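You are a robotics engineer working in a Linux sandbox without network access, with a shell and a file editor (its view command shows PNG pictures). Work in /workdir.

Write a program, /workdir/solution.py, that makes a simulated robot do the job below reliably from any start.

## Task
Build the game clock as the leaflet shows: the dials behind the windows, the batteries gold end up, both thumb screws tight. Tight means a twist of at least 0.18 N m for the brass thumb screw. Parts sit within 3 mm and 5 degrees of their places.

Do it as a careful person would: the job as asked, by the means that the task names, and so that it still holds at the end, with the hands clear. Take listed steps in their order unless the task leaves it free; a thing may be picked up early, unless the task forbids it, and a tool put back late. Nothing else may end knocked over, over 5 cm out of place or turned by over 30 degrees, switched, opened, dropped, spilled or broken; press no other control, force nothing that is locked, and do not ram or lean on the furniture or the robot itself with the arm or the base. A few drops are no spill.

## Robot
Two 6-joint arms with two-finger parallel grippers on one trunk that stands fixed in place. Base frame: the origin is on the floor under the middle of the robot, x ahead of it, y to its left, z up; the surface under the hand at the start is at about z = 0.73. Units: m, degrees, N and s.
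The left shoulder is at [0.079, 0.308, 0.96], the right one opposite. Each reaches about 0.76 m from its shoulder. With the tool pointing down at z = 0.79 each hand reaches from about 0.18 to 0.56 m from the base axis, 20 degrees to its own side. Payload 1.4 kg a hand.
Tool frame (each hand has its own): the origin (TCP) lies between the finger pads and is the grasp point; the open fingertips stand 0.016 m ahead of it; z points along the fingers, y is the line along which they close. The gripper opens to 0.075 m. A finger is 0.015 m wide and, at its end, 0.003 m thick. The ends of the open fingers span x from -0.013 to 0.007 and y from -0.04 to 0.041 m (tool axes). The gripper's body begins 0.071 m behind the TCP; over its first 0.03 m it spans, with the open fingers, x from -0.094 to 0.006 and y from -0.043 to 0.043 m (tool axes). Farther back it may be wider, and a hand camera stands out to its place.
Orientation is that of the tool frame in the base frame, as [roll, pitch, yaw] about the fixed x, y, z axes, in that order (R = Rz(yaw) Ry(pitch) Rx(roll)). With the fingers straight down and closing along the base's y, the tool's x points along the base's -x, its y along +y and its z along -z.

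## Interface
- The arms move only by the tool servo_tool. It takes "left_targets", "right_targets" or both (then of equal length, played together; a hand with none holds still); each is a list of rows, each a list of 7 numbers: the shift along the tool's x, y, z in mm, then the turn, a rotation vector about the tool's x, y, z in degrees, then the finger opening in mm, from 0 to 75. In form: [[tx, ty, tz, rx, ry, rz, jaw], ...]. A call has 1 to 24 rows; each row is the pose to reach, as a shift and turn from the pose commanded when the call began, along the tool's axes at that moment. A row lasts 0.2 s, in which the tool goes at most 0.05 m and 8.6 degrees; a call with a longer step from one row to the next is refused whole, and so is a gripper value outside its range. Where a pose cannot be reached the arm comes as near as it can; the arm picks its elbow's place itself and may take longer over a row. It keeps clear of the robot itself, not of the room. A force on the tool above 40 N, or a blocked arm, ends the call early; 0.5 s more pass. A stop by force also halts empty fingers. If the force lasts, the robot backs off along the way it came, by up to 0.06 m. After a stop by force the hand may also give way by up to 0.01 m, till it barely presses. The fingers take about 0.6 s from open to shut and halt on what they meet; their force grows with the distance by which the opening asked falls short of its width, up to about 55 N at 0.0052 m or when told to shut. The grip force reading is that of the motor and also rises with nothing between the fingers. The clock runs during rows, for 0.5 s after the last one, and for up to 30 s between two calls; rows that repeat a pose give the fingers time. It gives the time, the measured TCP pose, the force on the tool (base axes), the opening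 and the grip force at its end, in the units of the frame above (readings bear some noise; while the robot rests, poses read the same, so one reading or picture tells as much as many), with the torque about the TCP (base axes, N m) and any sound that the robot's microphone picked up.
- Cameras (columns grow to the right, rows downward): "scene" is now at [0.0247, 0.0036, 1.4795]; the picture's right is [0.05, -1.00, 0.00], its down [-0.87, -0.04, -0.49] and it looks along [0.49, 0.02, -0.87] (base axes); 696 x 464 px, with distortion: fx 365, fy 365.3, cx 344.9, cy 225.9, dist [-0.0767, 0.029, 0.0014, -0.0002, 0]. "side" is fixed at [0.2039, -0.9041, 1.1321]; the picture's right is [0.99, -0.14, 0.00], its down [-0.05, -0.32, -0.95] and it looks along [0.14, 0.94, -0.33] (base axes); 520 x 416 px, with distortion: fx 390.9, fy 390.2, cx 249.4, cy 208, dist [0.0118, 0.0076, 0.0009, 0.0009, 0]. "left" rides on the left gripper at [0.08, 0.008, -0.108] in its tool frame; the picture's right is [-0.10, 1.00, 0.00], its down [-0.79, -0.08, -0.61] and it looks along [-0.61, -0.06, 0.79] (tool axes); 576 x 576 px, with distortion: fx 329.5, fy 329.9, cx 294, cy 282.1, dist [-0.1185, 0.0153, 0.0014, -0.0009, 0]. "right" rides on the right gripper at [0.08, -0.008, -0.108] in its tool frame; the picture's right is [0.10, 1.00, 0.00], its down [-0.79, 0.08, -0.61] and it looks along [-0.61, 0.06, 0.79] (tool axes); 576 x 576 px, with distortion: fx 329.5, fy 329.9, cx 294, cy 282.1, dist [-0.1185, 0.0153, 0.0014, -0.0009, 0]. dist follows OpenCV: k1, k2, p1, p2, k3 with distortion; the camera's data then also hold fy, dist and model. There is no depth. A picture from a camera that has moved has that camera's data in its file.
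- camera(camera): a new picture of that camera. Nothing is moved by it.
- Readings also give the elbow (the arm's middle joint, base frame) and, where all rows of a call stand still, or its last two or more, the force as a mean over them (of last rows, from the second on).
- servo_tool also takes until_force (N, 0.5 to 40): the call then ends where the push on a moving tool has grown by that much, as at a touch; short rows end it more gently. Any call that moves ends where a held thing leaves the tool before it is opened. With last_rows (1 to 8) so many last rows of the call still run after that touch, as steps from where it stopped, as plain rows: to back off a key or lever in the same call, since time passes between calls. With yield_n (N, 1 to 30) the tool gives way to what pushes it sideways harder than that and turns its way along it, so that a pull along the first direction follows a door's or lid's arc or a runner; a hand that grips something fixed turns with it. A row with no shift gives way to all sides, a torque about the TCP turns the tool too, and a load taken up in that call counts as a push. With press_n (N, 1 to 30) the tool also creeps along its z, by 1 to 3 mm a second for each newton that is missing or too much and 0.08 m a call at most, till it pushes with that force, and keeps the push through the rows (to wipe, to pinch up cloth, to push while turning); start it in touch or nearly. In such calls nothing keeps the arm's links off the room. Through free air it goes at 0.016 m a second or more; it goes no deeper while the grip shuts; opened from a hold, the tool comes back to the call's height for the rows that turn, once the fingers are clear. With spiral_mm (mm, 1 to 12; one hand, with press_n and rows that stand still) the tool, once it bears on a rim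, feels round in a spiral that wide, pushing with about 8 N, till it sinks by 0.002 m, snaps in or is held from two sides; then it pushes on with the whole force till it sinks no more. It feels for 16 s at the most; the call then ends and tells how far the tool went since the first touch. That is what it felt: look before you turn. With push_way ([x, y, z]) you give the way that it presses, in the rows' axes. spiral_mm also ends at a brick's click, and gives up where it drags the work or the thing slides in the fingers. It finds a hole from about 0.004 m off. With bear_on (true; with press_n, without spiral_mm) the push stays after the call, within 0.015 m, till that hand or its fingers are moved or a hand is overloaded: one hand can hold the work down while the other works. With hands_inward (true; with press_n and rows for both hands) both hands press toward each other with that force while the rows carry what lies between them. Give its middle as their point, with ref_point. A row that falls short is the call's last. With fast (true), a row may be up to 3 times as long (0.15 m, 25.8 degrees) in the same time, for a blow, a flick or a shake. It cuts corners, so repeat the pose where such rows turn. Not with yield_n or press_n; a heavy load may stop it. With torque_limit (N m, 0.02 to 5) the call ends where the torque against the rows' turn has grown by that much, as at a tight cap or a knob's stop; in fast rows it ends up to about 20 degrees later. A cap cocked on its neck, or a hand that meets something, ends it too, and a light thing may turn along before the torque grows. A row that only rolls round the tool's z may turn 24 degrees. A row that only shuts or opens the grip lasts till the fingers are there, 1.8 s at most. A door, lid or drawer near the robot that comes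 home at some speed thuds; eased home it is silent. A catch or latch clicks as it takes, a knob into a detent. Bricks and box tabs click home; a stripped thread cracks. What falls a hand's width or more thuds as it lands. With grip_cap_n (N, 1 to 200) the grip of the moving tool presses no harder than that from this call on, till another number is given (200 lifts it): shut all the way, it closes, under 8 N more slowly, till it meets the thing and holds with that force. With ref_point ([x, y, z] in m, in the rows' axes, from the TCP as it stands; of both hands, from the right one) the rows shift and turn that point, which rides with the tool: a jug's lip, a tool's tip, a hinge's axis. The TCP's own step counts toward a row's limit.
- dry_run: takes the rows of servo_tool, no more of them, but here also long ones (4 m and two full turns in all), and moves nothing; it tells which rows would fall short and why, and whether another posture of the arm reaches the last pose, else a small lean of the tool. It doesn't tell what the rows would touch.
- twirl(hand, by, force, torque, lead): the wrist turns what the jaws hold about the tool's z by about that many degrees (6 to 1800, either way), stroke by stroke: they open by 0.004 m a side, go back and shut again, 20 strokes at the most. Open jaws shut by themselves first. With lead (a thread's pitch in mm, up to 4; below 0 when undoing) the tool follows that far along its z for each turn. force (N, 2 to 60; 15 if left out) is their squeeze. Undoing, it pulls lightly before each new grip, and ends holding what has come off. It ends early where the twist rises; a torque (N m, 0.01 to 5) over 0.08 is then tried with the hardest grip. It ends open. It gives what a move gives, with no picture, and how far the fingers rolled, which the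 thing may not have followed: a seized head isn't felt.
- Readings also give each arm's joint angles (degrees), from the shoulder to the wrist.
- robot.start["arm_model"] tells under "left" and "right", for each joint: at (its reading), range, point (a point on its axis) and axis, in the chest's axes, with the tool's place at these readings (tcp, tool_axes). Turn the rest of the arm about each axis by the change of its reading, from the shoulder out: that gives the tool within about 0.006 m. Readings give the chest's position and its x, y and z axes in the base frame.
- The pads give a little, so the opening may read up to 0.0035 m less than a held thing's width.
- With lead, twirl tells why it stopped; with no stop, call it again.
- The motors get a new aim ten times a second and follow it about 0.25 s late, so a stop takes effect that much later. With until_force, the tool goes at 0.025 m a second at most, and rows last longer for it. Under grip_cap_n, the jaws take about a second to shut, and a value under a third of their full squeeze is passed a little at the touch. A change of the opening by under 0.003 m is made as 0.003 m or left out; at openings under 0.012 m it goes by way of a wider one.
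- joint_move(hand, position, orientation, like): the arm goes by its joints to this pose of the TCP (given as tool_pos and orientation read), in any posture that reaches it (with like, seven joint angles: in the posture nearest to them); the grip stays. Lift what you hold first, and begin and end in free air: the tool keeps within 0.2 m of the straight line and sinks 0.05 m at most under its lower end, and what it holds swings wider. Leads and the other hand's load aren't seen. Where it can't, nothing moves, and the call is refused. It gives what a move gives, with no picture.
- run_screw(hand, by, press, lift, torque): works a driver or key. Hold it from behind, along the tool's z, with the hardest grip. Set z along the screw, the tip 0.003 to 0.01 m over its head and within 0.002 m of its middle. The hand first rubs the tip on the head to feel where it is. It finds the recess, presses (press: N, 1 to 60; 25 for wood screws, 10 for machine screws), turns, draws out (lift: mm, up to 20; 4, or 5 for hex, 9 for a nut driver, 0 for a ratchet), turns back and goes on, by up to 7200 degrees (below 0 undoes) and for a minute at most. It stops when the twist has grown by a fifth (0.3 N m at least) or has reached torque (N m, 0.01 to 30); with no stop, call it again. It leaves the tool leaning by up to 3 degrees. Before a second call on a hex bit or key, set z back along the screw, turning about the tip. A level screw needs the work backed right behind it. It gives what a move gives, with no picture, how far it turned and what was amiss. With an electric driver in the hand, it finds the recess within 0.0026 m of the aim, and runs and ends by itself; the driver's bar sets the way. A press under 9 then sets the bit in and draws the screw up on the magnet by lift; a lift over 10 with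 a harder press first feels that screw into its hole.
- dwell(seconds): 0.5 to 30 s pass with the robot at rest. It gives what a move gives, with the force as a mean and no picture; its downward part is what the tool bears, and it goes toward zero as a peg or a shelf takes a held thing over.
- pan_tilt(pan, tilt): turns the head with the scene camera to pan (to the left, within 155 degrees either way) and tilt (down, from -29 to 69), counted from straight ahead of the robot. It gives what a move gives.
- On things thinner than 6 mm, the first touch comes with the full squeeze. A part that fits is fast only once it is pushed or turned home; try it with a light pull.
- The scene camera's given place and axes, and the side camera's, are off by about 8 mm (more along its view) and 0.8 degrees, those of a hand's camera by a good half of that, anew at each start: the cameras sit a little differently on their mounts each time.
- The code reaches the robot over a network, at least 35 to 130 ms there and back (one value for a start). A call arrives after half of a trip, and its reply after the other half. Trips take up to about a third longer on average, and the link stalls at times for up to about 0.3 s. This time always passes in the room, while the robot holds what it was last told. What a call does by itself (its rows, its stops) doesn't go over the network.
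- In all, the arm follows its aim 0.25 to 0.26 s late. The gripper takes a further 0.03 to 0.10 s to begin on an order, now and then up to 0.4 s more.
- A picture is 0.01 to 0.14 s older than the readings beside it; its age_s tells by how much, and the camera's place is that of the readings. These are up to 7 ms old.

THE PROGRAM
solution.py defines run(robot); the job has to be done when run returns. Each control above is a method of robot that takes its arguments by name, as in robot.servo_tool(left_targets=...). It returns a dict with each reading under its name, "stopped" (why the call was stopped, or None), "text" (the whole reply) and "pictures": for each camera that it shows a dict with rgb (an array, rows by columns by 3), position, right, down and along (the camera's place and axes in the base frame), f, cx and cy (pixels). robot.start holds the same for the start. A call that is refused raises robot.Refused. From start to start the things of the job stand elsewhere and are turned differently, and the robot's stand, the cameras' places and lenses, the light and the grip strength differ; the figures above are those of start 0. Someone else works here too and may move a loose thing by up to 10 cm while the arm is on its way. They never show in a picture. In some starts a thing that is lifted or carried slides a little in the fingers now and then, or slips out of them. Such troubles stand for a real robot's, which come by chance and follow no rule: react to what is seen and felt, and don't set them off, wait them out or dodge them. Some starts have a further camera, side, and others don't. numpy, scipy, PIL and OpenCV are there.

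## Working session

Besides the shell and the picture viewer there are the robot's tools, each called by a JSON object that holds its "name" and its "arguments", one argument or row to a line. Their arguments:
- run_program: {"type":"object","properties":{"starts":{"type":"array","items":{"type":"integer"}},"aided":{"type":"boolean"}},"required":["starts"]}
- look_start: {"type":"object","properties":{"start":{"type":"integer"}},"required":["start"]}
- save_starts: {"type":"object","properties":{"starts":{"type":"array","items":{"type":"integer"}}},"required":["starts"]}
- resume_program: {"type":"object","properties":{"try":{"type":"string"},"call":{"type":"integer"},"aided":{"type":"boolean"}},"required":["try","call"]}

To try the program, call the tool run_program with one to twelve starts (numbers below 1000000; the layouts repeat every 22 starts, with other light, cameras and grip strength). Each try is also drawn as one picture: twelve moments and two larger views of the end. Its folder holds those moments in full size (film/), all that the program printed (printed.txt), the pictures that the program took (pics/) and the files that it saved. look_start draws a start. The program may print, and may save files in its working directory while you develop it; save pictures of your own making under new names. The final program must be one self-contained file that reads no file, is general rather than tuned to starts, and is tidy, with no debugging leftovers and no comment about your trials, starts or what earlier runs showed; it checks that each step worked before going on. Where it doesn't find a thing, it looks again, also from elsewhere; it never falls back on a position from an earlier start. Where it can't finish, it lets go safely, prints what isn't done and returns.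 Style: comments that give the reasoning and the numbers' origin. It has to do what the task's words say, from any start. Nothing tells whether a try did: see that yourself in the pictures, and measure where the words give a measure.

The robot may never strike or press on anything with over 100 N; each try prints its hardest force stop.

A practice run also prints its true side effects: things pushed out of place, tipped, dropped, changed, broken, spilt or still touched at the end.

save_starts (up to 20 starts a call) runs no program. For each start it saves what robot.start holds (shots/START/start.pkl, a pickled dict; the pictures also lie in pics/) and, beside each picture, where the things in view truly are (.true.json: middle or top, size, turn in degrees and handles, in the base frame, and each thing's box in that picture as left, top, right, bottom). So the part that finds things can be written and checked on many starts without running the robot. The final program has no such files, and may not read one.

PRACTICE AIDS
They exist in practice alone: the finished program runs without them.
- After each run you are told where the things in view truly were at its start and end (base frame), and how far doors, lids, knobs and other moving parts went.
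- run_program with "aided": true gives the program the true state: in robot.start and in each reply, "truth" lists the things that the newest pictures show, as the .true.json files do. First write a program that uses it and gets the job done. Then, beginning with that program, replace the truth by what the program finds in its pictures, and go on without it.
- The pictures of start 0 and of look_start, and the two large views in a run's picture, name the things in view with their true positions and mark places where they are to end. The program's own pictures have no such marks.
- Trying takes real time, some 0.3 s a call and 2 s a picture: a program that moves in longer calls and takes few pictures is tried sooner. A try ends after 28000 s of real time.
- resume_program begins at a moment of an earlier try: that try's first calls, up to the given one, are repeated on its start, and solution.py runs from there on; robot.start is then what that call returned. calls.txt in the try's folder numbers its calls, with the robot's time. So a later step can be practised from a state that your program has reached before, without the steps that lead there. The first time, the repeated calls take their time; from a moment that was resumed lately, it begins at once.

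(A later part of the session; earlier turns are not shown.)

```bash
cd /workdir; cat src/50_world.py src/55_ground.py
```

```text
# ---------------------------------------------------------------------------------- world

class Thing:
    """A part or a holder. Its pose counts from its parent: the base, an arm's tool or a thing."""

    def __init__(self, kind, slot, local):
        self.kind, self.shape, self.slots = kind, SHAPES[kind], slice(slot, slot + 6)
        self.local, self.parent = local, None
        self.belief = 0  # grows with each sighting, falls when it is missed in plain view
        self.facing = 0  # evidence that it is not turned end for end
        self.seen = -1  # the number of the last picture that showed it
        self.hidden = False  # the last picture could not tell

    def pose(self):
        if self.parent is None:
            return self.local
        return (self.parent.tool() if isinstance(self.parent, Arm) else self.parent.pose()) @ self.local

    def root(self):
        """The arm that carries it, by itself or on something else; None if it stands."""
        return self.parent.root() if isinstance(self.parent, Thing) else self.parent

    def middle(self):
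        return apply(self.pose(), self.shape.middle)


class Fit:
    """A shape fitted to a picture; see View.align and View.check."""

    def __init__(self, *results):
        self.motion, self.matrix, self.vector, self.support, self.agree, self.spill, self.share = results
        self.pose = self.score = None


# Scores of fits run up to 1: one that needs no second thought, one that will do for a new
# thing, and one that will do for a thing where it was expected.
SURE, FRESH, GOOD = 0.8, 0.72, 0.62
UNIQUE = ("case", "top", "pane holder")
HALF_TURN = pose(about(Z, np.pi))


class World:
    """All that is known: a Kalman filter over the arms' errors and the things' poses."""
    ROOM = 40  # things, with some to spare for false ones

    def __init__(self, start):
        self.arms = [Arm("left", 0, start), Arm("right", 36, start)]
        self.things, self.pictures = [], 0
        self.P = np.diag(np.r_[Arm.DOUBT, Arm.DOUBT, np.zeros(6 * self.ROOM)] ** 2)
        self.ground, self.rng = Ground(self.arms), np.random.default_rng(0)

    # -- the filter

    def sway(self, owner, camera=False):
        """The motion of a tool, a camera or a thing, in base axes, for each error."""
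        M = np.zeros((6, len(self.P)))
        if isinstance(owner, Arm):
            M[:, owner.slots] = owner.sway(camera)
        elif owner is not None:
            M = self.sway(owner.parent)
            M[:, owner.slots] += adjoint(owner.pose())
        return M

    def update(self, H, matrix, vector):
        """Takes in information (matrix, vector) on the motion H @ errors."""
        PH = self.P @ H.T
        gain = PH @ np.linalg.inv(np.eye(len(H)) + matrix @ H @ PH)
        change = gain @ vector
        self.P -= gain @ matrix @ PH.T
        self.P = (self.P + self.P.T) / 2
        for arm in self.arms:
            arm.errors += change[arm.slots].reshape(6, 6)
        for thing in self.things:
            thing.local = thing.local @ nudge(change[thing.slots])

    def moved(self, arm, travel):
        """Forgets an arm's drift after so much joint travel; it holds for about 30 degrees."""
        keep = np.exp(-travel / (30 * DEG))
        drift = np.arange(18, 24) + arm.slots.start
        arm.errors[3] *= keep
        self.P[drift] *= keep
        self.P[:, drift] *= keep
        self.P[drift, drift] += (1 - keep ** 2) * Arm.DOUBT[18:24] ** 2

    def unsettle(self, thing, covariance, axes=np.eye(3)):
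        """Adds doubt about a thing's pose: a motion about its middle, along these base axes."""
        A = adjoint(inv(thing.pose()) @ pose(axes, thing.middle()))
        self.P[thing.slots, thing.slots] += A @ covariance @ A.T

    def attach(self, thing, parent):
        """Gives a thing a new parent where it is, and carries the errors over."""
        T = thing.pose()
        H = adjoint(inv(T)) @ (self.sway(thing) - self.sway(parent))
        self.P[thing.slots] = H @ self.P
        self.P[:, thing.slots] = self.P @ H.T
        thing.parent, thing.local = parent, np.eye(4)
        thing.local = inv(thing.pose()) @ T

    def reset(self, thing, T, covariance, parent=None):
        """Starts a thing's estimate anew at pose T."""
        thing.parent, thing.local = parent, np.eye(4)
        thing.local = inv(thing.pose()) @ T
        self.P[thing.slots] = self.P[:, thing.slots] = 0
        self.unsettle(thing, covariance)

    def add(self, kind, T, covariance, parent=None):
        used = {thing.slots.start for thing in self.things}
        thing = Thing(kind, min(set(range(72, len(self.P), 6)) - used), T)
        self.things.append(thing)
        self.reset(thing, T, covariance, parent)
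        return thing

    def forget(self, thing):
        for child in self.children(thing):
            self.forget(child)
        self.things.remove(thing)

    def children(self, parent):
        return [thing for thing in self.things if thing.parent is parent]

    def named(self, *kinds):
        return sorted((t for t in self.things if t.kind in kinds), key=lambda t: -t.belief)

    def obstacles(self, *without):
        """(shape, pose) of everything that is not in a hand."""
        return [(t.shape, t.pose()) for t in self.things if t.root() not in without + tuple(self.arms)
                and t not in without and t.parent not in without]

    # -- pictures

    def scene(self, arm, without=None):
        """What can hide something from an arm's camera, in that camera's axes."""
        back = inv(arm.camera())
        return [(t.shape, back @ t.pose()) for t in self.things if t is not without and t.kind != "pane"]

    def other_arm(self, arm):
        """The pixels that the other arm covers in this arm's picture."""
        other = next(a for a in self.arms if a is not arm)
        frames, hand = other.frames(), hand_spheres(other.width)
        centres, radii = arm_spheres(frames)
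        seen = apply(inv(arm.camera()), np.vstack([apply(frames[-1], hand[:, :3]), centres]))
        mask, pixels = np.zeros(arm.lens.size[::-1], np.uint8), arm.lens.project(seen)
        sizes = (np.r_[hand[:, 3], radii] + 3 * MM) * arm.lens.f[0] / np.maximum(seen[:, 2], 0.02)
        for pixel, size in zip(pixels[seen[:, 2] > 0.02], sizes[seen[:, 2] > 0.02]):
            cv2.circle(mask, pixel.round().astype(int).tolist(), int(size) + 1, 1, -1)
        return mask > 0

    def gauge(self, arm, view):
        """Finds the camera's place on its mount from the fingertips, when table is behind them."""
        T = inv(arm.eye())
        if sum(abs(width - arm.width) < 0.02 for width in arm.gauged) >= 2 or self.children(arm):
            return
        pixels = arm.lens.project(apply(T, arm.finger_marks(T)[0]))
        behind = lookup(view.colours, pixels[:, None] + grid((-20, 0, 20), (-25, -10)))
        if np.mean(behind == COLOURS.index("table")) < 0.65 or \
                np.mean(np.isin(behind, (COLOURS.index("table"), COLOURS.index("dark")))) < 0.97:
            return
        H = adjoint(inv(arm.tool())) @ (self.sway(arm) - self.sway(arm, True))
        found = view.align(arm.finger_marks, T, H @ self.P @ H.T + spread(0.05, 0.02), self.rng)
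        if found and found[3] > 0.8:
            self.update(H, *found[1:3])
            arm.gauged.append(arm.width)

    def trial(self, arm, view, shape, T, prior, others):
        """Fits a shape near pose T (base frame) to a picture. None if the picture can't tell."""
        T = inv(arm.camera()) @ T
        found = view.align(lambda at: view.marks(shape, at, others), T, prior, self.rng)
        if found is None:
            return None
        fit = Fit(*found, *view.check(shape, T @ nudge(found[0]), others))
        fit.pose = arm.camera() @ T @ nudge(fit.motion)
        fit.score = fit.support - 2 * max(fit.spill - 0.02, 0) - max(0.55 - fit.agree, 0) * (shape is not SHAPES["pane"])
        fit.score -= max(fit.motion @ np.linalg.solve(prior, fit.motion) - 20, 0) / 40
        return fit

    def relation(self, arm, thing):
        """The motion of a thing against an arm's camera, in its own axes, for each error."""
        return adjoint(inv(thing.pose())) @ (self.sway(thing) - self.sway(arm, True))

    def sight(self, arm, view, thing, extra=0):
        H = self.relation(arm, thing)
        others = self.scene(arm, thing)
        fit = self.trial(arm, view, thing.shape, thing.pose(), H @ self.P @ H.T + spread(0.05, 0.02) + extra, others)
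        self.note(arm, view, thing.kind, fit, "old")  # DEV
        return fit

    def accept(self, arm, thing, fit):
        """Takes in a fit's edges, unless they contradict what has been learnt since it began."""
        H, now = self.relation(arm, thing), gap(thing.pose(), fit.pose)
        vector = fit.vector + fit.matrix @ (now - fit.motion)
        prior = H @ self.P @ H.T + spread(0.05, 0.02)
        motion = np.linalg.solve(fit.matrix + np.linalg.inv(prior), vector)
        if motion @ np.linalg.solve(prior, motion) + (motion - now) @ fit.matrix @ (motion - now) > 40:
            return False
        self.update(H, fit.matrix, vector)
        thing.seen, thing.belief = self.pictures, min(thing.belief + 1, 4)
        return True

    def turn_over(self, arm, view, case):
        """The case fits its outline either way round; its windows and wells tell which is right."""
        others = self.scene(arm, case)
        for sign, turned in ((1, np.eye(4)), (-1, HALF_TURN)):
            T = inv(arm.camera()) @ case.pose() @ turned
            points, across, step, plain = view.marks(case.shape, T, others)
            x, y, z = points.T / MM
            # The windows' rims, and the wells and the edge of the block that they are in.
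            own = (y < -36.5) | (np.abs(z - 74) < 0.5) & (y > 5) & (y < 28) & (np.abs(x) > 12)
            if own.any():
                pixels, normals, _ = view.slopes(T, points[own], across[own])
                strength = view.crossings(pixels, normals, step[own], plain[own], 1.5)[1].max(1)
                case.facing += sign * np.sum(strength - 0.25) / 20
        if case.facing < 0:
            case.facing *= -1
            self.flip(case)

    def slacks(self, kind, T):
        """The doubts about a new thing's pose, each with its handicap. It lies flat on the
        table, or else it leans or stands on another thing that it touches."""
        tilt = 2 if kind == "screw" else 0.3 if kind in ROUND else 0.1
        yield 0, spread((30, 30, 0.15 + tilt / 5), (tilt, tilt, 10))
        points = apply(T, SHAPES[kind].body)
        if kind in ROUND + ("rocker",) and any(
                t.shape.distance(apply(inv(t.pose()), points)).min() < 3 * MM
                for t in self.children(None) if t.kind != kind and t.shape.radius > 0.05):
            yield 0.12, spread((30, 30, 6), (12, 12, 10))

    def unexplained(self, arm, view, margin=3):
        """A picture's labels without the things that are known to be there."""
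        labels = view.labels.copy()
        for thing in self.things:
            if thing.kind != "pane" and (thing.seen == self.pictures or thing.root() or thing.hidden):
                labels[view.outline(thing.shape, inv(arm.camera()) @ thing.pose(), margin)] = UNSEEN
        return labels

    def blobs(self, arm, labels, colour):
        """The pixels of each patch of a colour that has a part's size and stands on the table."""
        mask = cv2.morphologyEx((labels == COLOURS.index(colour)).astype(np.uint8), cv2.MORPH_OPEN, np.ones((2, 2)))
        count, blobs, boxes, _ = cv2.connectedComponentsWithStats(mask)
        for i in 1 + np.argsort(-boxes[1:count, 4])[:10]:
            left, top, width, height, area = boxes[i]
            window = np.s_[max(top - 6, 0):top + height + 6, max(left - 6, 0):left + width + 6]
            inside = (blobs[window] == i).astype(np.uint8)
            rim = labels[window][cv2.dilate(inside, np.ones((11, 11))) > cv2.dilate(inside, np.ones((5, 5)))]
            # Pictures of the parts on the leaflet have white all round; a tab has its movement.
            ground = np.isin(rim, [COLOURS.index(c) for c in ("table", "dark")[:1 + (colour == "red")]])
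            blob = np.argwhere(inside)[:, ::-1] + (window[1].start, window[0].start)
            way = arm.camera()[:3, :3] @ arm.lens.rays(blob.mean(0))[0]
            depth = (TABLE + 0.03 - arm.camera()[2, 3]) / min(way[2], -1e-3)
            size = area * (depth / arm.lens.f[0] / MM) ** 2
            if area >= 14 and ground.mean() > 0.12 and depth * norm(way) < 0.75 and \
                    SIZES[colour][0] < size < SIZES[colour][1]:
                yield blob

    def discover(self, arm, view, colour, doubtful):
        """Tries the kinds that this colour stands for on each blob that nothing explains.

        doubtful: the fits of known things that were only fair; a new guess has to beat them.
        """
        labels = self.unexplained(arm, view)
        for blob in self.blobs(arm, labels, colour):
            if np.mean(lookup(labels, blob) == UNSEEN) > 0.5:
                continue
            # The usual way of lying comes first, unless another fits clearly better.
            guesses = sorted(((score * (0.85 if n else 1), T, kind, n)
                              for kind in SIGNS[colour] for n, rest in enumerate(RESTING[kind])
                              for score, T in view.guess(kind, rest, blob, labels, arm.camera(), self.rng)),
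                             key=lambda guess: -guess[0])
            best = None
            for score, T, kind, lie in guesses[:4]:
                if score < max(0.3 * len(blob), 0.7 * guesses[0][0]):
                    break
                shape = SHAPES[kind]
                rivals = [t for t in self.children(None) if t.seen < self.pictures and t.kind in SIGNS[colour]
                          and norm(t.middle() - apply(T, shape.middle)) < 0.025 + 0.3 * shape.radius]
                others = [(t.shape, inv(arm.camera()) @ t.pose()) for t in self.things
                          if t.kind != "pane" and t not in rivals and t.parent not in rivals]
                for handicap, slack in self.slacks(kind, T):
                    fit = self.trial(arm, view, shape, T, self.pinned(arm, shape, T, slack), others)
                    self.note(arm, view, kind, fit, f"new{lie} {handicap}")  # DEV
                    if fit and fit.share > (0.75 if colour == "pine" else 0.4) and not self.collides(shape, fit.pose):
                        fit.score -= handicap + 0.08 * (lie > 0) + 0.3 * max(0.9 - fit.share, 0)
                        if best is None or fit.score > best[0].score:
                            best = fit, kind, T, slack, rivals
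            if best and best[0].score > max([FRESH] + [doubtful[t].score + 0.05 for t in best[4] if t in doubtful]):
                thing = self.admit(arm, *best)
                labels[view.outline(thing.shape, inv(arm.camera()) @ thing.pose(), 3)] = UNSEEN

    def pinned(self, arm, shape, T, slack):
        """The doubt about a guess, in its own axes: its blob fixes it across the line of sight."""
        middle, slots = apply(T, shape.middle), np.s_[arm.slots, arm.slots]
        A, H = adjoint(inv(T) @ pose(p=middle)), adjoint(inv(T)) @ arm.sway(True)
        sideways = adjoint(inv(pose(swing(Z, middle - arm.camera()[:3, 3]), middle)) @ T)[:2]
        sideways /= 2 * MM + 0.04 * shape.radius
        return np.linalg.inv(np.linalg.inv(A @ slack @ A.T + H @ self.P[slots] @ H.T) + sideways.T @ sideways)

    def collides(self, shape, T):
        inner = apply(T, shape.skin - shape.normal * 3 * MM)
        return any(np.mean(t.shape.distance(apply(inv(t.pose()), inner)) < 0) > 0.15
                   for t in self.things if t.seen == self.pictures)

    def admit(self, arm, fit, kind, T, slack, rivals):
        """Takes in a new sighting. If that kind is missed near by, it is the same thing, moved."""
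        gone = [t for t in self.children(None) if t.seen < self.pictures and t.kind == kind and
                (kind in UNIQUE or not t.hidden) and norm(t.middle() - apply(T, SHAPES[kind].middle)) < 0.13]
        thing = next((t for t in rivals + gone if t.kind == kind), None)
        if thing is None:
            if len(self.things) > self.ROOM - 3:
                self.forget(min(self.children(None), key=lambda t: t.belief))
            thing = self.add(kind, T, slack)
            if kind == "pane holder":
                # The pane stands 15 mm deep in the slot, which leaves it a little play.
                self.add("pane", shifted(T, 5 * MM * Z), spread((0.6, 0.6, 0.1), (0.8, 0.8, 0.2)), thing)
        else:
            backward = T[:3, 0] @ thing.pose()[:3, 0] < 0
            self.reset(thing, T, slack)
        self.accept(arm, thing, fit)
        if thing in rivals + gone and backward and kind in UNIQUE:
            self.flip(thing)
        for rival in rivals:
            if rival is not thing:
                self.forget(rival)
        return thing

    def flip(self, thing):
        """Turns a thing's estimate end for end."""
        A = adjoint(HALF_TURN)
        thing.local = thing.local @ HALF_TURN
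        self.P[thing.slots] = A @ self.P[thing.slots]
        self.P[:, thing.slots] = self.P[:, thing.slots] @ A.T

    def digest(self, arm, picture):
        """Takes in a picture of an arm's camera, made where the arm now stands."""
        self.pictures += 1
        view = View(picture, arm.lens, arm.exposure)
        arm.exposure = view.exposure
        self.gauge(arm, view)
        view.hide(arm.mask(arm.width, 3 if arm.gauged else 18) | self.other_arm(arm))
        # What shows whole and plainly fixes the camera first; the rest is then sought closely.
        doubtful = {}
        for share in (0.75, 0.15):
            for thing in sorted(self.things, key=lambda t: (t.kind == "pane", -t.shape.radius)):
                if thing.seen < self.pictures and (share > 0.5 or thing in doubtful):
                    fit = self.sight(arm, view, thing)
                    thing.hidden = fit is None or fit.share < 0.5
                    if fit and not (fit.share > share and fit.score > SURE and self.accept(arm, thing, fit)):
                        doubtful[thing] = fit
        for colour in SIGNS:
            self.discover(arm, view, colour, doubtful)
        for thing, fit in doubtful.items():
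            if thing in self.things and thing.seen < self.pictures:
                if fit.share > 0.4 and fit.score > GOOD:
                    self.accept(arm, thing, fit)
                elif fit.share > 0.6 and fit.agree < 0.2 and thing.kind != "pane":
                    thing.belief -= 2
        for thing in self.named("case"):
            if thing.seen == self.pictures and not self.children(thing):
                self.turn_over(arm, view, thing)
        for thing in self.children(None):
            if thing.belief <= 0 and not (thing.kind == "case" and self.children(thing)):
                self.forget(thing)
        self.ground.record(self.unexplained(arm, view, 5), arm.lens, arm.camera(),
                           [t for t in self.children(None) if t.seen == self.pictures])
        return view

    def note(self, *a):  # DEV
        pass  # DEV
class Ground:
    """A map of the table in 1 cm cells: where its top was seen, and where something unknown."""
    CELL, CORNER, SIZE = 0.01, np.array([-0.2, -1.2]), (140, 240)

    def __init__(self, arms):
        cells = self.CORNER + grid(*map(np.arange, self.SIZE)) * self.CELL
        self.points = np.c_[cells, np.full(len(cells), TABLE)]
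        self.reach = np.min([norm(cells - arm.base[:2, 3]) for arm in arms], 0).reshape(self.SIZE)
        self.bare, self.strange, self.under = np.zeros((3, *self.SIZE), np.uint8)
        # Where the arms stand at the start, and round their feet, there is no wall.
        self.stood = np.zeros(self.SIZE, bool)
        for arm in arms:
            for centre, radius in [*zip(*arm_spheres(arm.frames())), (arm.base[:3, 3], 0.15),
                                   (arm.camera()[:3, 3], 0.02), (arm.tool()[:3, 3], 0.04)]:
                self.stood |= (norm(cells - centre[:2]) < radius + 0.02).reshape(self.SIZE)
        self.settle()

    def record(self, labels, lens, camera, things):
        """labels: a picture's, with the known things blanked. things: those just seen."""
        seen = apply(inv(camera), self.points)
        label = np.where(norm(seen) < 0.8, lookup(labels, lens.project(seen)), UNSEEN).reshape(self.SIZE)
        self.bare |= label == COLOURS.index("table")
        self.strange += (label != COLOURS.index("table")) & (label != UNSEEN) & (self.strange < 2)
        for thing in things:
            cells = (apply(thing.pose(), thing.shape.body)[:, 1::-1] - self.CORNER[::-1]) / self.CELL
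            cv2.fillConvexPoly(self.under, cv2.convexHull(cells.round().astype(np.int32)), 1)
        self.settle()

    def settle(self):
        """Works out how far each cell lies inside the table, from walls and from the unknown.

        A room is convex, so there is no wall within the hull of all that is known to be free.
        The leaflet stands behind the parts, 0.3 m high. So beyond the near half metre, a low
        hand keeps to where table or a part was seen, or to gaps in that under 9 cm wide.
        """
        def hull(mask):
            filled = np.zeros(self.SIZE, np.uint8)
            if mask.any():
                cv2.fillConvexPoly(filled, cv2.convexHull(cv2.findNonZero(mask)), 1)
            return filled

        def opened(mask, size):
            return cv2.morphologyEx(mask.astype(np.uint8), cv2.MORPH_OPEN, np.ones((size, size)))

        top, unknown = hull(opened(self.bare, 3)), 1 - (self.bare | self.under)
        tall = cv2.dilate(opened(unknown, 9), np.ones((5, 5))) & unknown & (self.reach > 0.52)
        self.inside, self.room, self.free, self.apart = (
            cv2.distanceTransform(a, cv2.DIST_L2, 5) * self.CELL - self.CELL
            for a in (top, hull(top | self.stood), 1 - tall, 1 - opened(unknown, 3)))

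    def at(self, layer, points):
        return lookup(layer, (points[..., 1::-1] - self.CORNER[::-1]) / self.CELL)
```

```bash
cd /workdir; cat src/60_motion.py src/65_looking.py; cat dev/rig.py dev/rr.py dev/rp.py dev/fake.py dev/ed.py
```

```text
# ----------------------------------------------------------------------------- collisions

def hand_spheres(width):
    """The open hand as spheres (x, y, z, radius) in the tool frame; the fingers as points."""
    points = []
    for z in np.array([16, 12, 8, 4, 0, -6, -12, -20, -28, -35, -47, -59, -75]) * MM:
        far, thick = finger(z)
        count = int((FINGER_NEAR - far) / (5 * MM if z > -0.015 else 10 * MM)) + 2
        points.append(grid(np.linspace(far, FINGER_NEAR, count),
                           np.outer((-1, 1), (width / 2, width / 2 + thick)).ravel(), [z], [0]))
    # Body, motor, and the camera on its stalk; each a few mm larger than it is.
    body = grid(np.linspace(-82, -5, 5), np.linspace(-36, 36, 5), [-85], [17])
    rest = [(-44, 0, -110, 37), (-44, 0, -140, 37), (-44, 0, -166, 42),
            (90, 0, -120, 25), (55, 0, -125, 18), (20, 0, -120, 20)]
    return np.vstack(points + [body * MM, np.array(rest) * MM])


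def arm_spheres(frames):
    """Upper arm, forearm and wrist as spheres: centres (..., n, 3) and radii."""
    joints = [F[..., :3, 3] for F in frames]
    share = np.linspace(0, 1, 6)[:, None]
    links = [joints[j][..., None, :] * (1 - share) + joints[j + 1][..., None, :] * share for j in (1, 2)]
    return np.concatenate(links, -2), np.tile(np.linspace(0.048, 0.056, 6), 2)


class Hand:
    """Moves one arm, and knows what is in its way."""
    # Friction holds each joint back by about this much; both ways are learnt as it moves.
    BAND = np.array([0.25, 0.8, 0.55, 0.5, 0.45, 0.35]) * DEG
    STIFFNESS = np.array([80, 80, 80, 30, 10, 10.0])  # N m / rad, from the sag under the case

    def __init__(self, robot, world, arm):
        self.robot, self.world, self.arm = robot, world, arm
        self.other = next(a for a in world.arms if a is not arm)
        self.lag = np.array([-self.BAND, self.BAND])
        self.jaw, self.load = arm.width, 0.0
        self.sync()

    def held(self):
        return next(iter(self.world.children(self.arm)), None)

    # -- what is in the way

    def spheres(self, arm, q, width, bodies=()):
        frames = arm.frames(q)
        local = np.vstack([hand_spheres(width)] + [np.c_[body, np.zeros(len(body))] for body in bodies])
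        centres, radii = arm_spheres(frames)
        return np.concatenate([apply(frames[-1], local[:, :3]), centres], -2), np.r_[local[:, 3], radii]

    def clearance(self, q, width=None, carried=None, scene=None, cap=0.03, alone=False):
        """The least distance from the surroundings, up to cap, at each of the postures q.

        carried: (shape, pose in the tool) of what the hand holds. scene: (shape, pose) pairs.
        alone: as if the other arm were parked.
        """
        world = self.world
        if scene is None:
            scene = world.obstacles()
        bodies = [apply(carried[1], carried[0].body)] if carried else []
        points, radii = self.spheres(self.arm, q, self.jaw if width is None else width, bodies)
        height = points[..., 2] - TABLE - radii
        aside = np.maximum(world.ground.at(world.ground.free, points) - radii, height - 0.3)
        walls = world.ground.at(world.ground.room, points) - radii
        least = np.minimum(np.min([height, aside, walls], (0, 2)), cap)
        for shape, T in scene:
            rows, cols = np.nonzero(norm(points - apply(T, shape.middle)) < shape.radius + radii + cap)
            local = apply(inv(T), points[rows, cols])
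            near = (np.abs(local - shape.middle) - (shape.high - shape.middle)).max(-1) < radii[cols] + cap
            np.minimum.at(least, rows[near], shape.distance(local[near]) - radii[cols[near]])
        if not alone:
            theirs, sizes = self.spheres(self.other, self.other.q, self.other.width)
            # Every fifth point will do, with 15 mm to spare.
            a, b = (np.flatnonzero((r > 0) | (np.arange(len(r)) % 5 == 0)) for r in (radii, sizes))
            apart = norm(points[:, a, None] - theirs[b]) - radii[a, None] - sizes[b] - 0.015
            least = np.minimum(least, apart.min((1, 2)))
        return np.where(room(q) > 0, least, -1)

    def burden(self):
        thing = self.held()
        return thing and (thing.shape, thing.local)

    # -- moving

    def take(self, reply):
        """Takes in the readings of a reply."""
        for arm in self.world.arms:
            before = arm.q
            arm.read(reply)
            self.world.moved(arm, norm(arm.q - before))
        self.reply = reply
        self.log("read", reply)  # DEV

    def sync(self):
        """Commands the pose that is read. Rows count from the command, which is never told."""
        self.aim, self.push = self.arm.q.copy(), np.zeros(6)
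        T = chain(self.arm.base, self.aim)[-1]
        angles = Rotation.from_matrix(T[:3, :3]).as_euler("xyz", degrees=True)
        self.take(self.robot.joint_move(hand=self.arm.name, position=T[:3, 3].tolist(),
                                        orientation=angles.tolist()))

    def send(self, aims, **options):
        """Commands these joint angles in turn, a row each, as poses of the tool."""
        rows = [self.aim]
        for aim in aims:
            step = gap(*chain(self.arm.base, np.array([rows[-1], aim]))[-1])
            count = int(max(norm(step[:3]) / 0.04, norm(step[3:]) / (7.5 * DEG))) + 1
            rows += list(np.linspace(rows[-1], aim, count + 1)[1:])
        for first in range(0, len(rows) - 1, 24):
            part = np.array(rows[first:first + 25])
            poses = chain(self.arm.base, part)[-1]
            targets = np.c_[gap(poses[0], poses[1:]) / np.repeat((MM, DEG), 3),
                            np.full(len(part) - 1, min(self.jaw / MM, 75))]
            self.aim = part[-1]
            self.take(self.robot.servo_tool(**{self.arm.name + "_targets": targets.tolist()}, **options))
            if self.reply["stopped"]:
                reason = self.reply["stopped"]
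                self.sync()
                raise Trouble(f"the {self.arm.name} arm was stopped: {reason}")

    def follow(self, path, free=True):
        """Takes the motors along a path, aiming ahead by friction's lag and the load's sag.

        Returns how far the joints ended short. In free air the lags are corrected by that.
        """
        path, pushes, last = np.array(path), [], self.arm.q
        for q in path:
            self.push = np.clip(self.push + (q - last) / (0.1 * DEG), -1, 1)
            pushes.append(self.push)
            last = q
        frames = chain(self.arm.base, path)
        sag = levers(frames, frames[-1][:, :3, 3], -Z * self.load) / self.STIFFNESS
        aims = path - sag + self.lag.mean(0) + np.array(pushes) * np.diff(self.lag, axis=0) / 2
        self.send(list(aims) + [aims[-1]])
        short = path[-1] - self.arm.q
        self.arm.side = np.where(np.abs(self.push) > 0.99, self.push, self.arm.side)
        if free:
            self.learn(short)
        self.log("follow", path[-1], self.aim, self.push, self.arm.q, self.load, free)  # DEV
        return short

    def learn(self, short, gain=0.35):
        self.lag += gain * np.clip(short, -DEG, DEG) * (np.outer((-1, 1), self.push) > 0.99)

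    def grip(self, width, **options):
        """Opens or shuts the fingers; the arm keeps its aim."""
        if abs(width - self.jaw) > 0.5 * MM:
            self.jaw = width
            self.send([self.aim] * 3, **options)

    def straight(self, start, end, step=4 * MM):
        """Motor angles along a straight line of the tool, between two true poses."""
        way = gap(start, end)
        count = int(max(norm(way[:3]) / step, norm(way[3:]) / (step * 5))) + 1
        return self.arm.angles(start @ nudge(np.outer(np.arange(1, count + 1) / count, way)), self.arm.side)

    def glide(self, end, step=6 * MM, free=True):
        """Moves the tool straight to a true pose."""
        path = self.straight(self.arm.tool(), end, step)
        if room(path).min() < 0:
            raise Trouble("a straight move is out of reach")
        return self.follow(path, free)

    def raised(self, q, lift):
        """A posture with the hand about so much higher: straight up if possible, else by
        leaning the upper arm back, which always is."""
        T = self.arm.tool(q)
        inward = unit((self.arm.base[:3, 3] - T[:3, 3]) * (1, 1, 0))
        for slant in (0, 0.5, 1):
            higher = self.arm.angles(shifted(T, lift * (Z + slant * inward)))
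            if room(higher) > 2 * DEG:
                return higher
        return q - np.eye(6)[1] * lift / norm((T[:3, 3] - self.arm.base[:3, 3])[:2])

    def route(self, start, goal, carried=None, scene=None, alone=False, width=None):
        """Corner postures of a free way between two postures, or None.

        The way has to keep 25 mm clear, except near its ends, where it may begin as tight as
        the ends themselves.
        """
        ends = self.clearance(np.array([start, goal]), width, carried, scene, alone=alone)
        tips = self.arm.tool(np.array([start, goal]))[:, :3, 3]
        known = {}

        def clear(a, b):
            if (key := a.tobytes() + b.tobytes()) not in known:
                q = np.linspace(a, b, int(np.abs(b - a).max() / (2.5 * DEG)) + 3)
                away = norm(self.arm.tool(q)[:, None, :3, 3] - tips)
                need = np.minimum((np.minimum(ends, 0.01) + 0.2 * away).min(1), 0.025) - 2 * MM
                known[key] = (self.clearance(q, width, carried, scene, alone=alone) > need).all()
            return known[key]

        lifts = (0, 0.04, 0.09, 0.14, 0.2)
        ups, downs = ([self.raised(q, lift) if lift else q for lift in lifts] for q in (start, goal))
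        for i, j in sorted(np.ndindex(5, 5), key=lambda ij: sum(ij) + 0.1 * max(ij)):
            corners = [start, ups[i], downs[j], goal]
            if clear(*corners[:2]) and clear(*corners[2:]) and clear(*corners[1:3]):
                return corners[1 + (i == 0):3] + [goal] * (j > 0)
        return None

    def travel(self, goal):
        """Goes to a posture by a free way, easing into each corner."""
        corners = self.route(self.arm.q, goal, self.burden())
        if corners is None:
            raise Trouble(f"the {self.arm.name} arm finds no free way")
        path = [self.arm.q]
        for corner in corners:
            poses = self.arm.tool(np.linspace(path[-1], corner, 9))
            steps = gap(poses[:-1], poses[1:])
            pace = 0.6 if self.load > 3 else 1
            count = int(max(norm(steps[:, :3]).sum() / 0.03, norm(steps[:, 3:]).sum() / (6 * DEG)) / pace) + 3
            ease = np.interp(np.arange(1, count + 1), np.arange(count + 1), np.r_[0, np.cumsum(
                np.minimum(np.minimum(np.arange(1, count + 1), np.arange(count, 0, -1)), 3))])
            path += list(path[-1] + np.outer(ease / ease[-1], corner - path[-1]))
        if np.abs(self.follow(path[1:])).max() > 4 * DEG:
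            self.sync()
            raise Trouble(f"the {self.arm.name} arm did not get where it was sent")

    def park(self):
        """Takes the arm out of the way: drawn in, high, and as far to its side as there is room."""
        rests = np.array([(np.sign(self.arm.base[1, 3]) * aside, -15, 5, -10, 0, 0)
                          for aside in (45, 30, 15, 0)]) * DEG
        rest = rests[np.argmax(self.clearance(rests, carried=self.burden(), alone=True) > 0.025)]
        if np.abs(self.arm.q - rest).max() > 5 * DEG:
            self.travel(rest)

    def look(self):
        picture = self.robot.camera(camera=self.arm.name)["pictures"][self.arm.name]
        self.log("look", picture)  # DEV
        return self.world.digest(self.arm, picture)

    def log(self, *a):  # DEV
        pass  # DEV
# -------------------------------------------------------------------------------- looking

class Scout:
    """Chooses where to look from, out of a pool of postures whose camera faces downward."""

    def __init__(self, world, hands):
        self.world, self.hands, self.pool = world, hands, {}
        for hand in hands:
            # Swing, shoulder, elbow, the hand's pitch, its lean and its roll.
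            q = world.rng.uniform((-100, -25, -65, -70, -50, -112), (100, 85, 60, 30, 50, 112), (20000, 6)) * DEG
            q[:, 3] -= q[:, 1] + q[:, 2]
            T = hand.arm.tool(q)
            x, y, z = T[:, :3, 3].T
            self.pool[hand] = q[(room(q) > 5 * DEG) & (x > 0.15) & (z > TABLE + 0.06) & (z < TABLE + 0.42) &
                                (np.hypot(x - hand.arm.base[0, 3], y - hand.arm.base[1, 3]) > 0.18) &
                                ((T @ hand.arm.eye())[:, 2, 2] < -0.3)]
        ground = world.ground
        cells = ground.points.reshape(*ground.SIZE, 3)[::3, ::3]
        self.spots = cells[(ground.reach[::3, ::3] < 0.85) & (cells[..., 0] > 0.1)] + 0.015 * Z
        self.covered = np.zeros(len(self.spots))

    def postures(self, hand):
        """Those of the pool that keep wrist and camera off the walls."""
        ground, q = self.world.ground, self.pool[hand]
        frames = hand.arm.frames(q)
        points = np.stack([frames[3], frames[-1], frames[-1] @ hand.arm.eye()])[..., :3, 3]
        return q[ground.at(ground.room, points).min(0) > 0.08]

    def quality(self, hand, q, points, scene=None):
        """How well points show from postures: 1 from 0.3 m straight above, 0 if not at all."""
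        arm = hand.arm
        cameras = arm.tool(q) @ arm.eye()
        seen = apply(inv(cameras), points)
        shows = ~lookup(cv2.dilate(arm.mask(hand.jaw, 15).astype(np.uint8), np.ones((41, 41))) > 0,
                        arm.lens.project(seen))
        for camera, rays, clear in zip(cameras, seen, shows) if scene else ():
            rays = rays[clear]
            depth = cast([(shape, inv(camera) @ T) for shape, T in scene], rays / rays[:, 2:])[0]
            clear[clear] = depth > rays[:, 2]
        distance = norm(seen)
        steep = np.clip((cameras[:, None, 2, 3] - points[:, 2]) / distance * 1.4, 0, 1)
        return shows * steep * 0.3 / np.maximum(distance, 0.15)

    def go(self, hand, q, scores, floor, clearance=0.025):
        """Takes a hand to the best of these postures that it can get to. Returns that one."""
        order = np.argsort(-scores)[:40]
        order = order[scores[order] > 0]
        if not len(order):
            return None
        low = hand.spheres(hand.arm, q[order], hand.jaw)
        fine = (low[0][..., 2] - low[1]).min(1) > TABLE + floor
        fine &= hand.clearance(q[order], carried=hand.burden()) > clearance
        for i in order[fine][:4]:
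            if hand.route(hand.arm.q, q[i], hand.burden()):
                hand.travel(q[i])
                return q[i]
        return None

    def sweep(self, hand, worth=1.0):
        """Takes the picture that shows the most of the table not yet seen. Returns its gain."""
        world, ground = self.world, self.world.ground
        beyond = (ground.at(ground.inside, self.spots) < 0) * ground.at(ground.strange, self.spots)
        # Where no table shows and no part is known, there is something to be made out.
        riddle = (ground.at(ground.apart, self.spots) < 0.01) & (ground.at(ground.inside, self.spots) > 0.02) & \
            (ground.at(ground.reach, self.spots) < 0.72)
        want = worth * (0.25 ** (self.covered + beyond) + 2 * riddle * 0.6 ** self.covered)
        q = world.rng.permutation(self.postures(hand))[:1000]
        # Until all is known, the hand stays well above the tallest part.
        q = q[hand.arm.tool(q)[:, 2, 3] > TABLE + 0.19]
        effort = 1 + 0.1 * np.abs(q - hand.arm.q).max(1)
        q = q[np.argsort(-(np.minimum(self.quality(hand, q, self.spots), 1) ** 2 @ want) / effort)[:40]]
        tall = [(t.shape, t.pose()) for t in world.named("case", "movement")]
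        gains = np.minimum(self.quality(hand, q, self.spots, tall), 1) ** 2
        if self.go(hand, q, gains @ want / (1 + 0.1 * np.abs(q - hand.arm.q).max(1)), 0.16) is None:
            return 0
        hand.look()
        gain = np.minimum(self.quality(hand, hand.arm.q[None], self.spots, tall)[0], 1) ** 2
        self.covered += gain
        return gain @ want

    def inspect(self, hand, thing, distance=0.2, rate=None):
        """Looks at a thing from near by, from another side than the last time if possible."""
        world, arm = self.world, hand.arm
        points = apply(thing.pose(), thing.shape.skin[::len(thing.shape.skin) // 25])
        q = self.postures(hand)
        way = (arm.tool(q) @ arm.eye())[:, :3, 3] - thing.middle()
        near = np.exp(-(np.log(norm(way) / (distance + 0.6 * thing.shape.radius)) / 0.45) ** 2)
        near *= rate(unit(way)) if rate else np.clip(
            angle_between(way, arm.camera()[:3, 3] - thing.middle()) / (35 * DEG), 0.3, 1) * unit(way)[:, 2] ** 0.5
        order = np.argsort(-np.nan_to_num(near) * (self.quality(hand, q, points[::4]) > 0).mean(1) ** 3)[:40]
        others = [(t.shape, t.pose()) for t in world.things if t is not thing and t.kind != "pane"]
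        share = (self.quality(hand, q[order], points, others) > 0).mean(1)
        scores = near[order] * share ** 3 * (share > 0.5) / (1 + 0.1 * np.abs(q[order] - arm.q).max(1))
        if self.go(hand, q[order], scores, 0.03) is None:
            return False
        hand.look()
        return thing.seen == world.pictures
"""development wrapper: logs everything for replay"""
import sys,pickle,time,cv2,numpy as np,traceback
sys.path.insert(0,'/workdir/dev')
import sol
from sol import *
np.set_printoptions(precision=2,suppress=True,linewidth=200)
LOG=open('rec.pkl','wb');NP=[0]
def rec(*a): pickle.dump(a,LOG);LOG.flush()
def hlog(self,what,*a):
    if what=='read': rec('read',{k:v for k,v in a[0].items() if k!='pictures'})
    elif what=='look':
        p=dict(a[0]);p['rgb']=cv2.imencode('.png',p['rgb'])[1];rec('look',self.arm.name,p,[x.side.copy() for x in self.world.arms])
    else: rec(what,self.arm.name,*a)
Hand.log=hlog
def begin(robot):
    rec('start',robot.start)
    w=World(robot.start);H=[Hand(robot,w,a) for a in w.arms];return w,H
"""reading and replaying rec.pkl"""
import os; os.environ['OMP_NUM_THREADS']='1'; os.environ['OPENBLAS_NUM_THREADS']='1'
import pickle,glob
from rp import *
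def load(run):
    d=glob.glob(f'/workdir/runs/{run}*')[0];f=open(d+'/rec.pkl','rb');L=[]
    while True:
        try: L.append(pickle.load(f))
        except (EOFError,pickle.UnpicklingError): return L
def pic(p): return dict(p,rgb=cv2.imdecode(p['rgb'],1))
def play(run,each=None,log=False,limit=999,L=None):
    L=L or load(run);w=World(L[0][1]);n=0
    if log: w.note=lambda arm,view,k,f,tag:f and print('     %s %s sc %.2f sup %.2f ag %.2f sp %.2f sh %.2f'%(k,tag,f.score,f.support,f.agree,f.spill,f.share))
    for x in L:
        if x[0]=='read':
            for a in w.arms: q=a.q;a.read(x[1]);w.moved(a,norm(a.q-q))
        if x[0]=='look':
            a=w.arms[x[1]=='right'];p=pic(x[2])
            for b,s in zip(w.arms,x[3]): b.side=s
            if log: print('view',n)
            v=w.digest(a,p);n+=1
            if each: each(w,a,v,p)
            if n>=limit: break
    return w
def gmap(w):
    g=w.ground;im=np.zeros(g.SIZE+(3,),np.uint8);im[g.room>0]=(60,60,60);im[g.inside>0]=(0,90,90);im[g.bare>0]=(0,160,160);im[(g.strange>0)&(g.bare==0)]+=np.uint8((90,0,0));im[g.free<0,2]=220
    im=cv2.resize(im,None,fx=3,fy=3,interpolation=0)
    for t in w.things:
        p=(apply(t.pose(),t.shape.body)[:,1::-1]-g.CORNER[::-1])/g.CELL*3+1
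        cv2.polylines(im,[cv2.convexHull(p.astype(np.int32))],True,(255,255,0))
    return np.ascontiguousarray(im[::-1,::-1])
"""replay old-style logs through the World"""
import sys,glob,pickle,time,cv2,numpy as np
from sol import *
import sol
from layouts import layout
np.set_printoptions(precision=2,suppress=True,linewidth=200)
K={'black':'black plunger','white':'white plunger','rest':'rocker rest','stand':'pane holder'}
BANDS=np.array([.25,.8,.55,.5,.45,.35])*DEG
def save(f,im): cv2.imwrite('/workdir/v/'+f+'.png',np.ascontiguousarray(im[...,::-1]))
def bright(rgb,ex): return np.clip((rgb/(ex*2.3))**.7*255,0,255).astype(np.uint8)
def draw(w,arm,view,rgb,s=1,box=None):
    im=cv2.resize(bright(rgb,view.exposure),None,fx=s,fy=s,interpolation=cv2.INTER_CUBIC)
    for t in w.things:
        T=inv(arm.camera())@t.pose();m=view.marks(t.shape,T,w.scene(arm,t));uv=arm.lens.project(apply(T,m[0]))
        for u,v in uv: cv2.circle(im,(int(((u+.5)*s-.5)*16),int(((v+.5)*s-.5)*16)),8,(255,0,255) if t.seen==w.pictures else (255,255,0),-1,cv2.LINE_AA,4)
        if len(uv): cv2.putText(im,t.kind,tuple((uv.mean(0)*s).astype(int)),0,.4,(255,255,255))
    if arm.gauged:
      T=inv(arm.eye())
      for u,v in arm.lens.project(apply(T,arm.finger_marks(T)[0])): cv2.circle(im,(int(((u+.5)*s-.5)*16),int(((v+.5)*s-.5)*16)),8,(0,255,0),-1,cv2.LINE_AA,4)
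    return im
def labels(view): return np.array(list(PAINT.values())+[(90,0,90)],np.uint8)[view.labels]
def compare(w,s,verbose=True,L=None):
    L=L or layout(s);used=[];bad=[]
    prs=[(t.middle(),c) for k,c,_,_ in L for t in w.named(K.get(k,k)) if norm(t.middle()-c)<.03]
    G=np.eye(4)
    if len(prs)>2:
        A,B=np.array(prs).transpose(1,0,2)
        for _ in range(3):
            a,b=A-A.mean(0),B-B.mean(0);R=about(Z,np.arctan2(np.cross(a,b)[:,2].sum(),(a*b)[:,:2].sum()));G=pose(R,(B.mean(0)-R@A.mean(0))*(1,1,0))
            e=norm(apply(G,A)-B);m=e<max(2.5*np.median(e),.002);A,B=A[m],B[m]
    for k,c,yaw,tilt in L:
        k=K.get(k,k);C=[t for t in w.named(k)]
        t=min(C,key=lambda t:norm(t.middle()-c)) if C else None
        if t is None or norm(t.middle()-c)>.03: bad.append('MISS %s'%k);continue
        used.append(t);T=G@t.pose();y=np.degrees(np.arctan2(T[1,0],T[0,0]));per=360 if k in('case','movement') else 180
        dy=0 if k in ROUND else (y-yaw+per/2)%per-per/2;dt=np.degrees(angle_between(T[:3,2],Z))-tilt;d=(apply(G,t.middle())-c)*1000
        line='%s %s yaw %.1f tilt %.1f b%d'%(k,np.round(d,1),dy,dt,t.belief)
        if verbose: print('  ',line)
        elif norm(d)>3 or abs(dy)>2 or abs(dt)>4: bad.append(line)
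    bad+=['FALSE %s %s b%d'%(t.kind,t.middle(),t.belief) for t in w.things if t not in used]
    return bad
def replay(run,each=None,log=False,limit=999):
    S,L=pickle.load(open(glob.glob(f'/workdir/runs/{run}*')[0]+'/log.pkl','rb'));w=World(S);n=0
    if log: w.note=lambda arm,view,t,T,*a:print('     ',t.kind,np.round(a[:4],2),a[4] and 'new')
    for name,k,r,cmd in L:
        if 'time_s' in r:
            for a in w.arms:
                q=a.q;a.read(r);w.moved(a,norm(a.q-q));a.side=np.clip(np.nan_to_num(solve(a.base,pose(cmd[a.name][1],cmd[a.name][0]))-a.q)/BANDS*2,-1,1)
        if name=='camera' and k['camera']!='scene':
            a=w.arms[k['camera']=='right'];p=r['pictures'][a.name]
            if log: print('view',n)
            v=w.digest(a,p);n+=1
            if each: each(w,a,v,p)
            if n>=limit: break
    return w
if __name__=='__main__':
    ims=[];t0=time.time()
    w=replay('004',lambda w,a,v,p:ims.append(np.hstack([draw(w,a,v,p['rgb'])[:390],labels(v)[:390:2,::2].repeat(2,0)])),log=True,limit=6)
    print(time.time()-t0);print(compare(w,4));print(w.arms[0].errors[0]/DEG,w.arms[0].errors[5]*np.r_[[1000]*3,[57.3]*3],w.arms[0].gauged)
    save('a',np.vstack([np.hstack(ims[i:i+2]) for i in(0,2,4)]))
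import pickle,numpy as np,sys,os
os.chdir('/tmp');sys.path.insert(0,'/workdir')
import solution
class R:
    def __init__(s): s.start=pickle.load(open('/workdir/shots/4/start.pkl','rb'));s.r=dict(s.start);s.T={}
    def put(s,h,T): s.T[h]=T;s.r[h+'_tool_pos']=T[:3,3];s.r[h+'_orientation']=solution.Rotation.from_matrix(T[:3,:3]).as_euler('xyz',degrees=True);return s.r
    def joint_move(s,hand,position,orientation): return s.put(hand,solution.pose(solution.Rotation.from_euler('xyz',orientation,degrees=True).as_matrix(),position))
    def servo_tool(s,**k):
        h='left' if 'left_targets' in k else 'right';r=np.array(k[h+'_targets'][-1]);return s.put(h,s.T[h]@solution.nudge(r[:6]*np.repeat((1e-3,np.pi/180),3)))
    def camera(s,camera): return s.start
solution.run(R())
def sub(f,a,b,n=1):
    f='/workdir/src/'+f if '/' not in f else f
    s=open(f).read(); assert s.count(a)>=1,(f,a); open(f,'w').write(s.replace(a,b,n))
def between(f,a,b,new):
    """replaces from a up to (not including) b; b=None: to the end"""
    f='/workdir/src/'+f if '/' not in f else f
    s=open(f).read(); i=s.index(a); j=s.index(b,i+1) if b else len(s); open(f,'w').write(s[:i]+new+s[j:])
```

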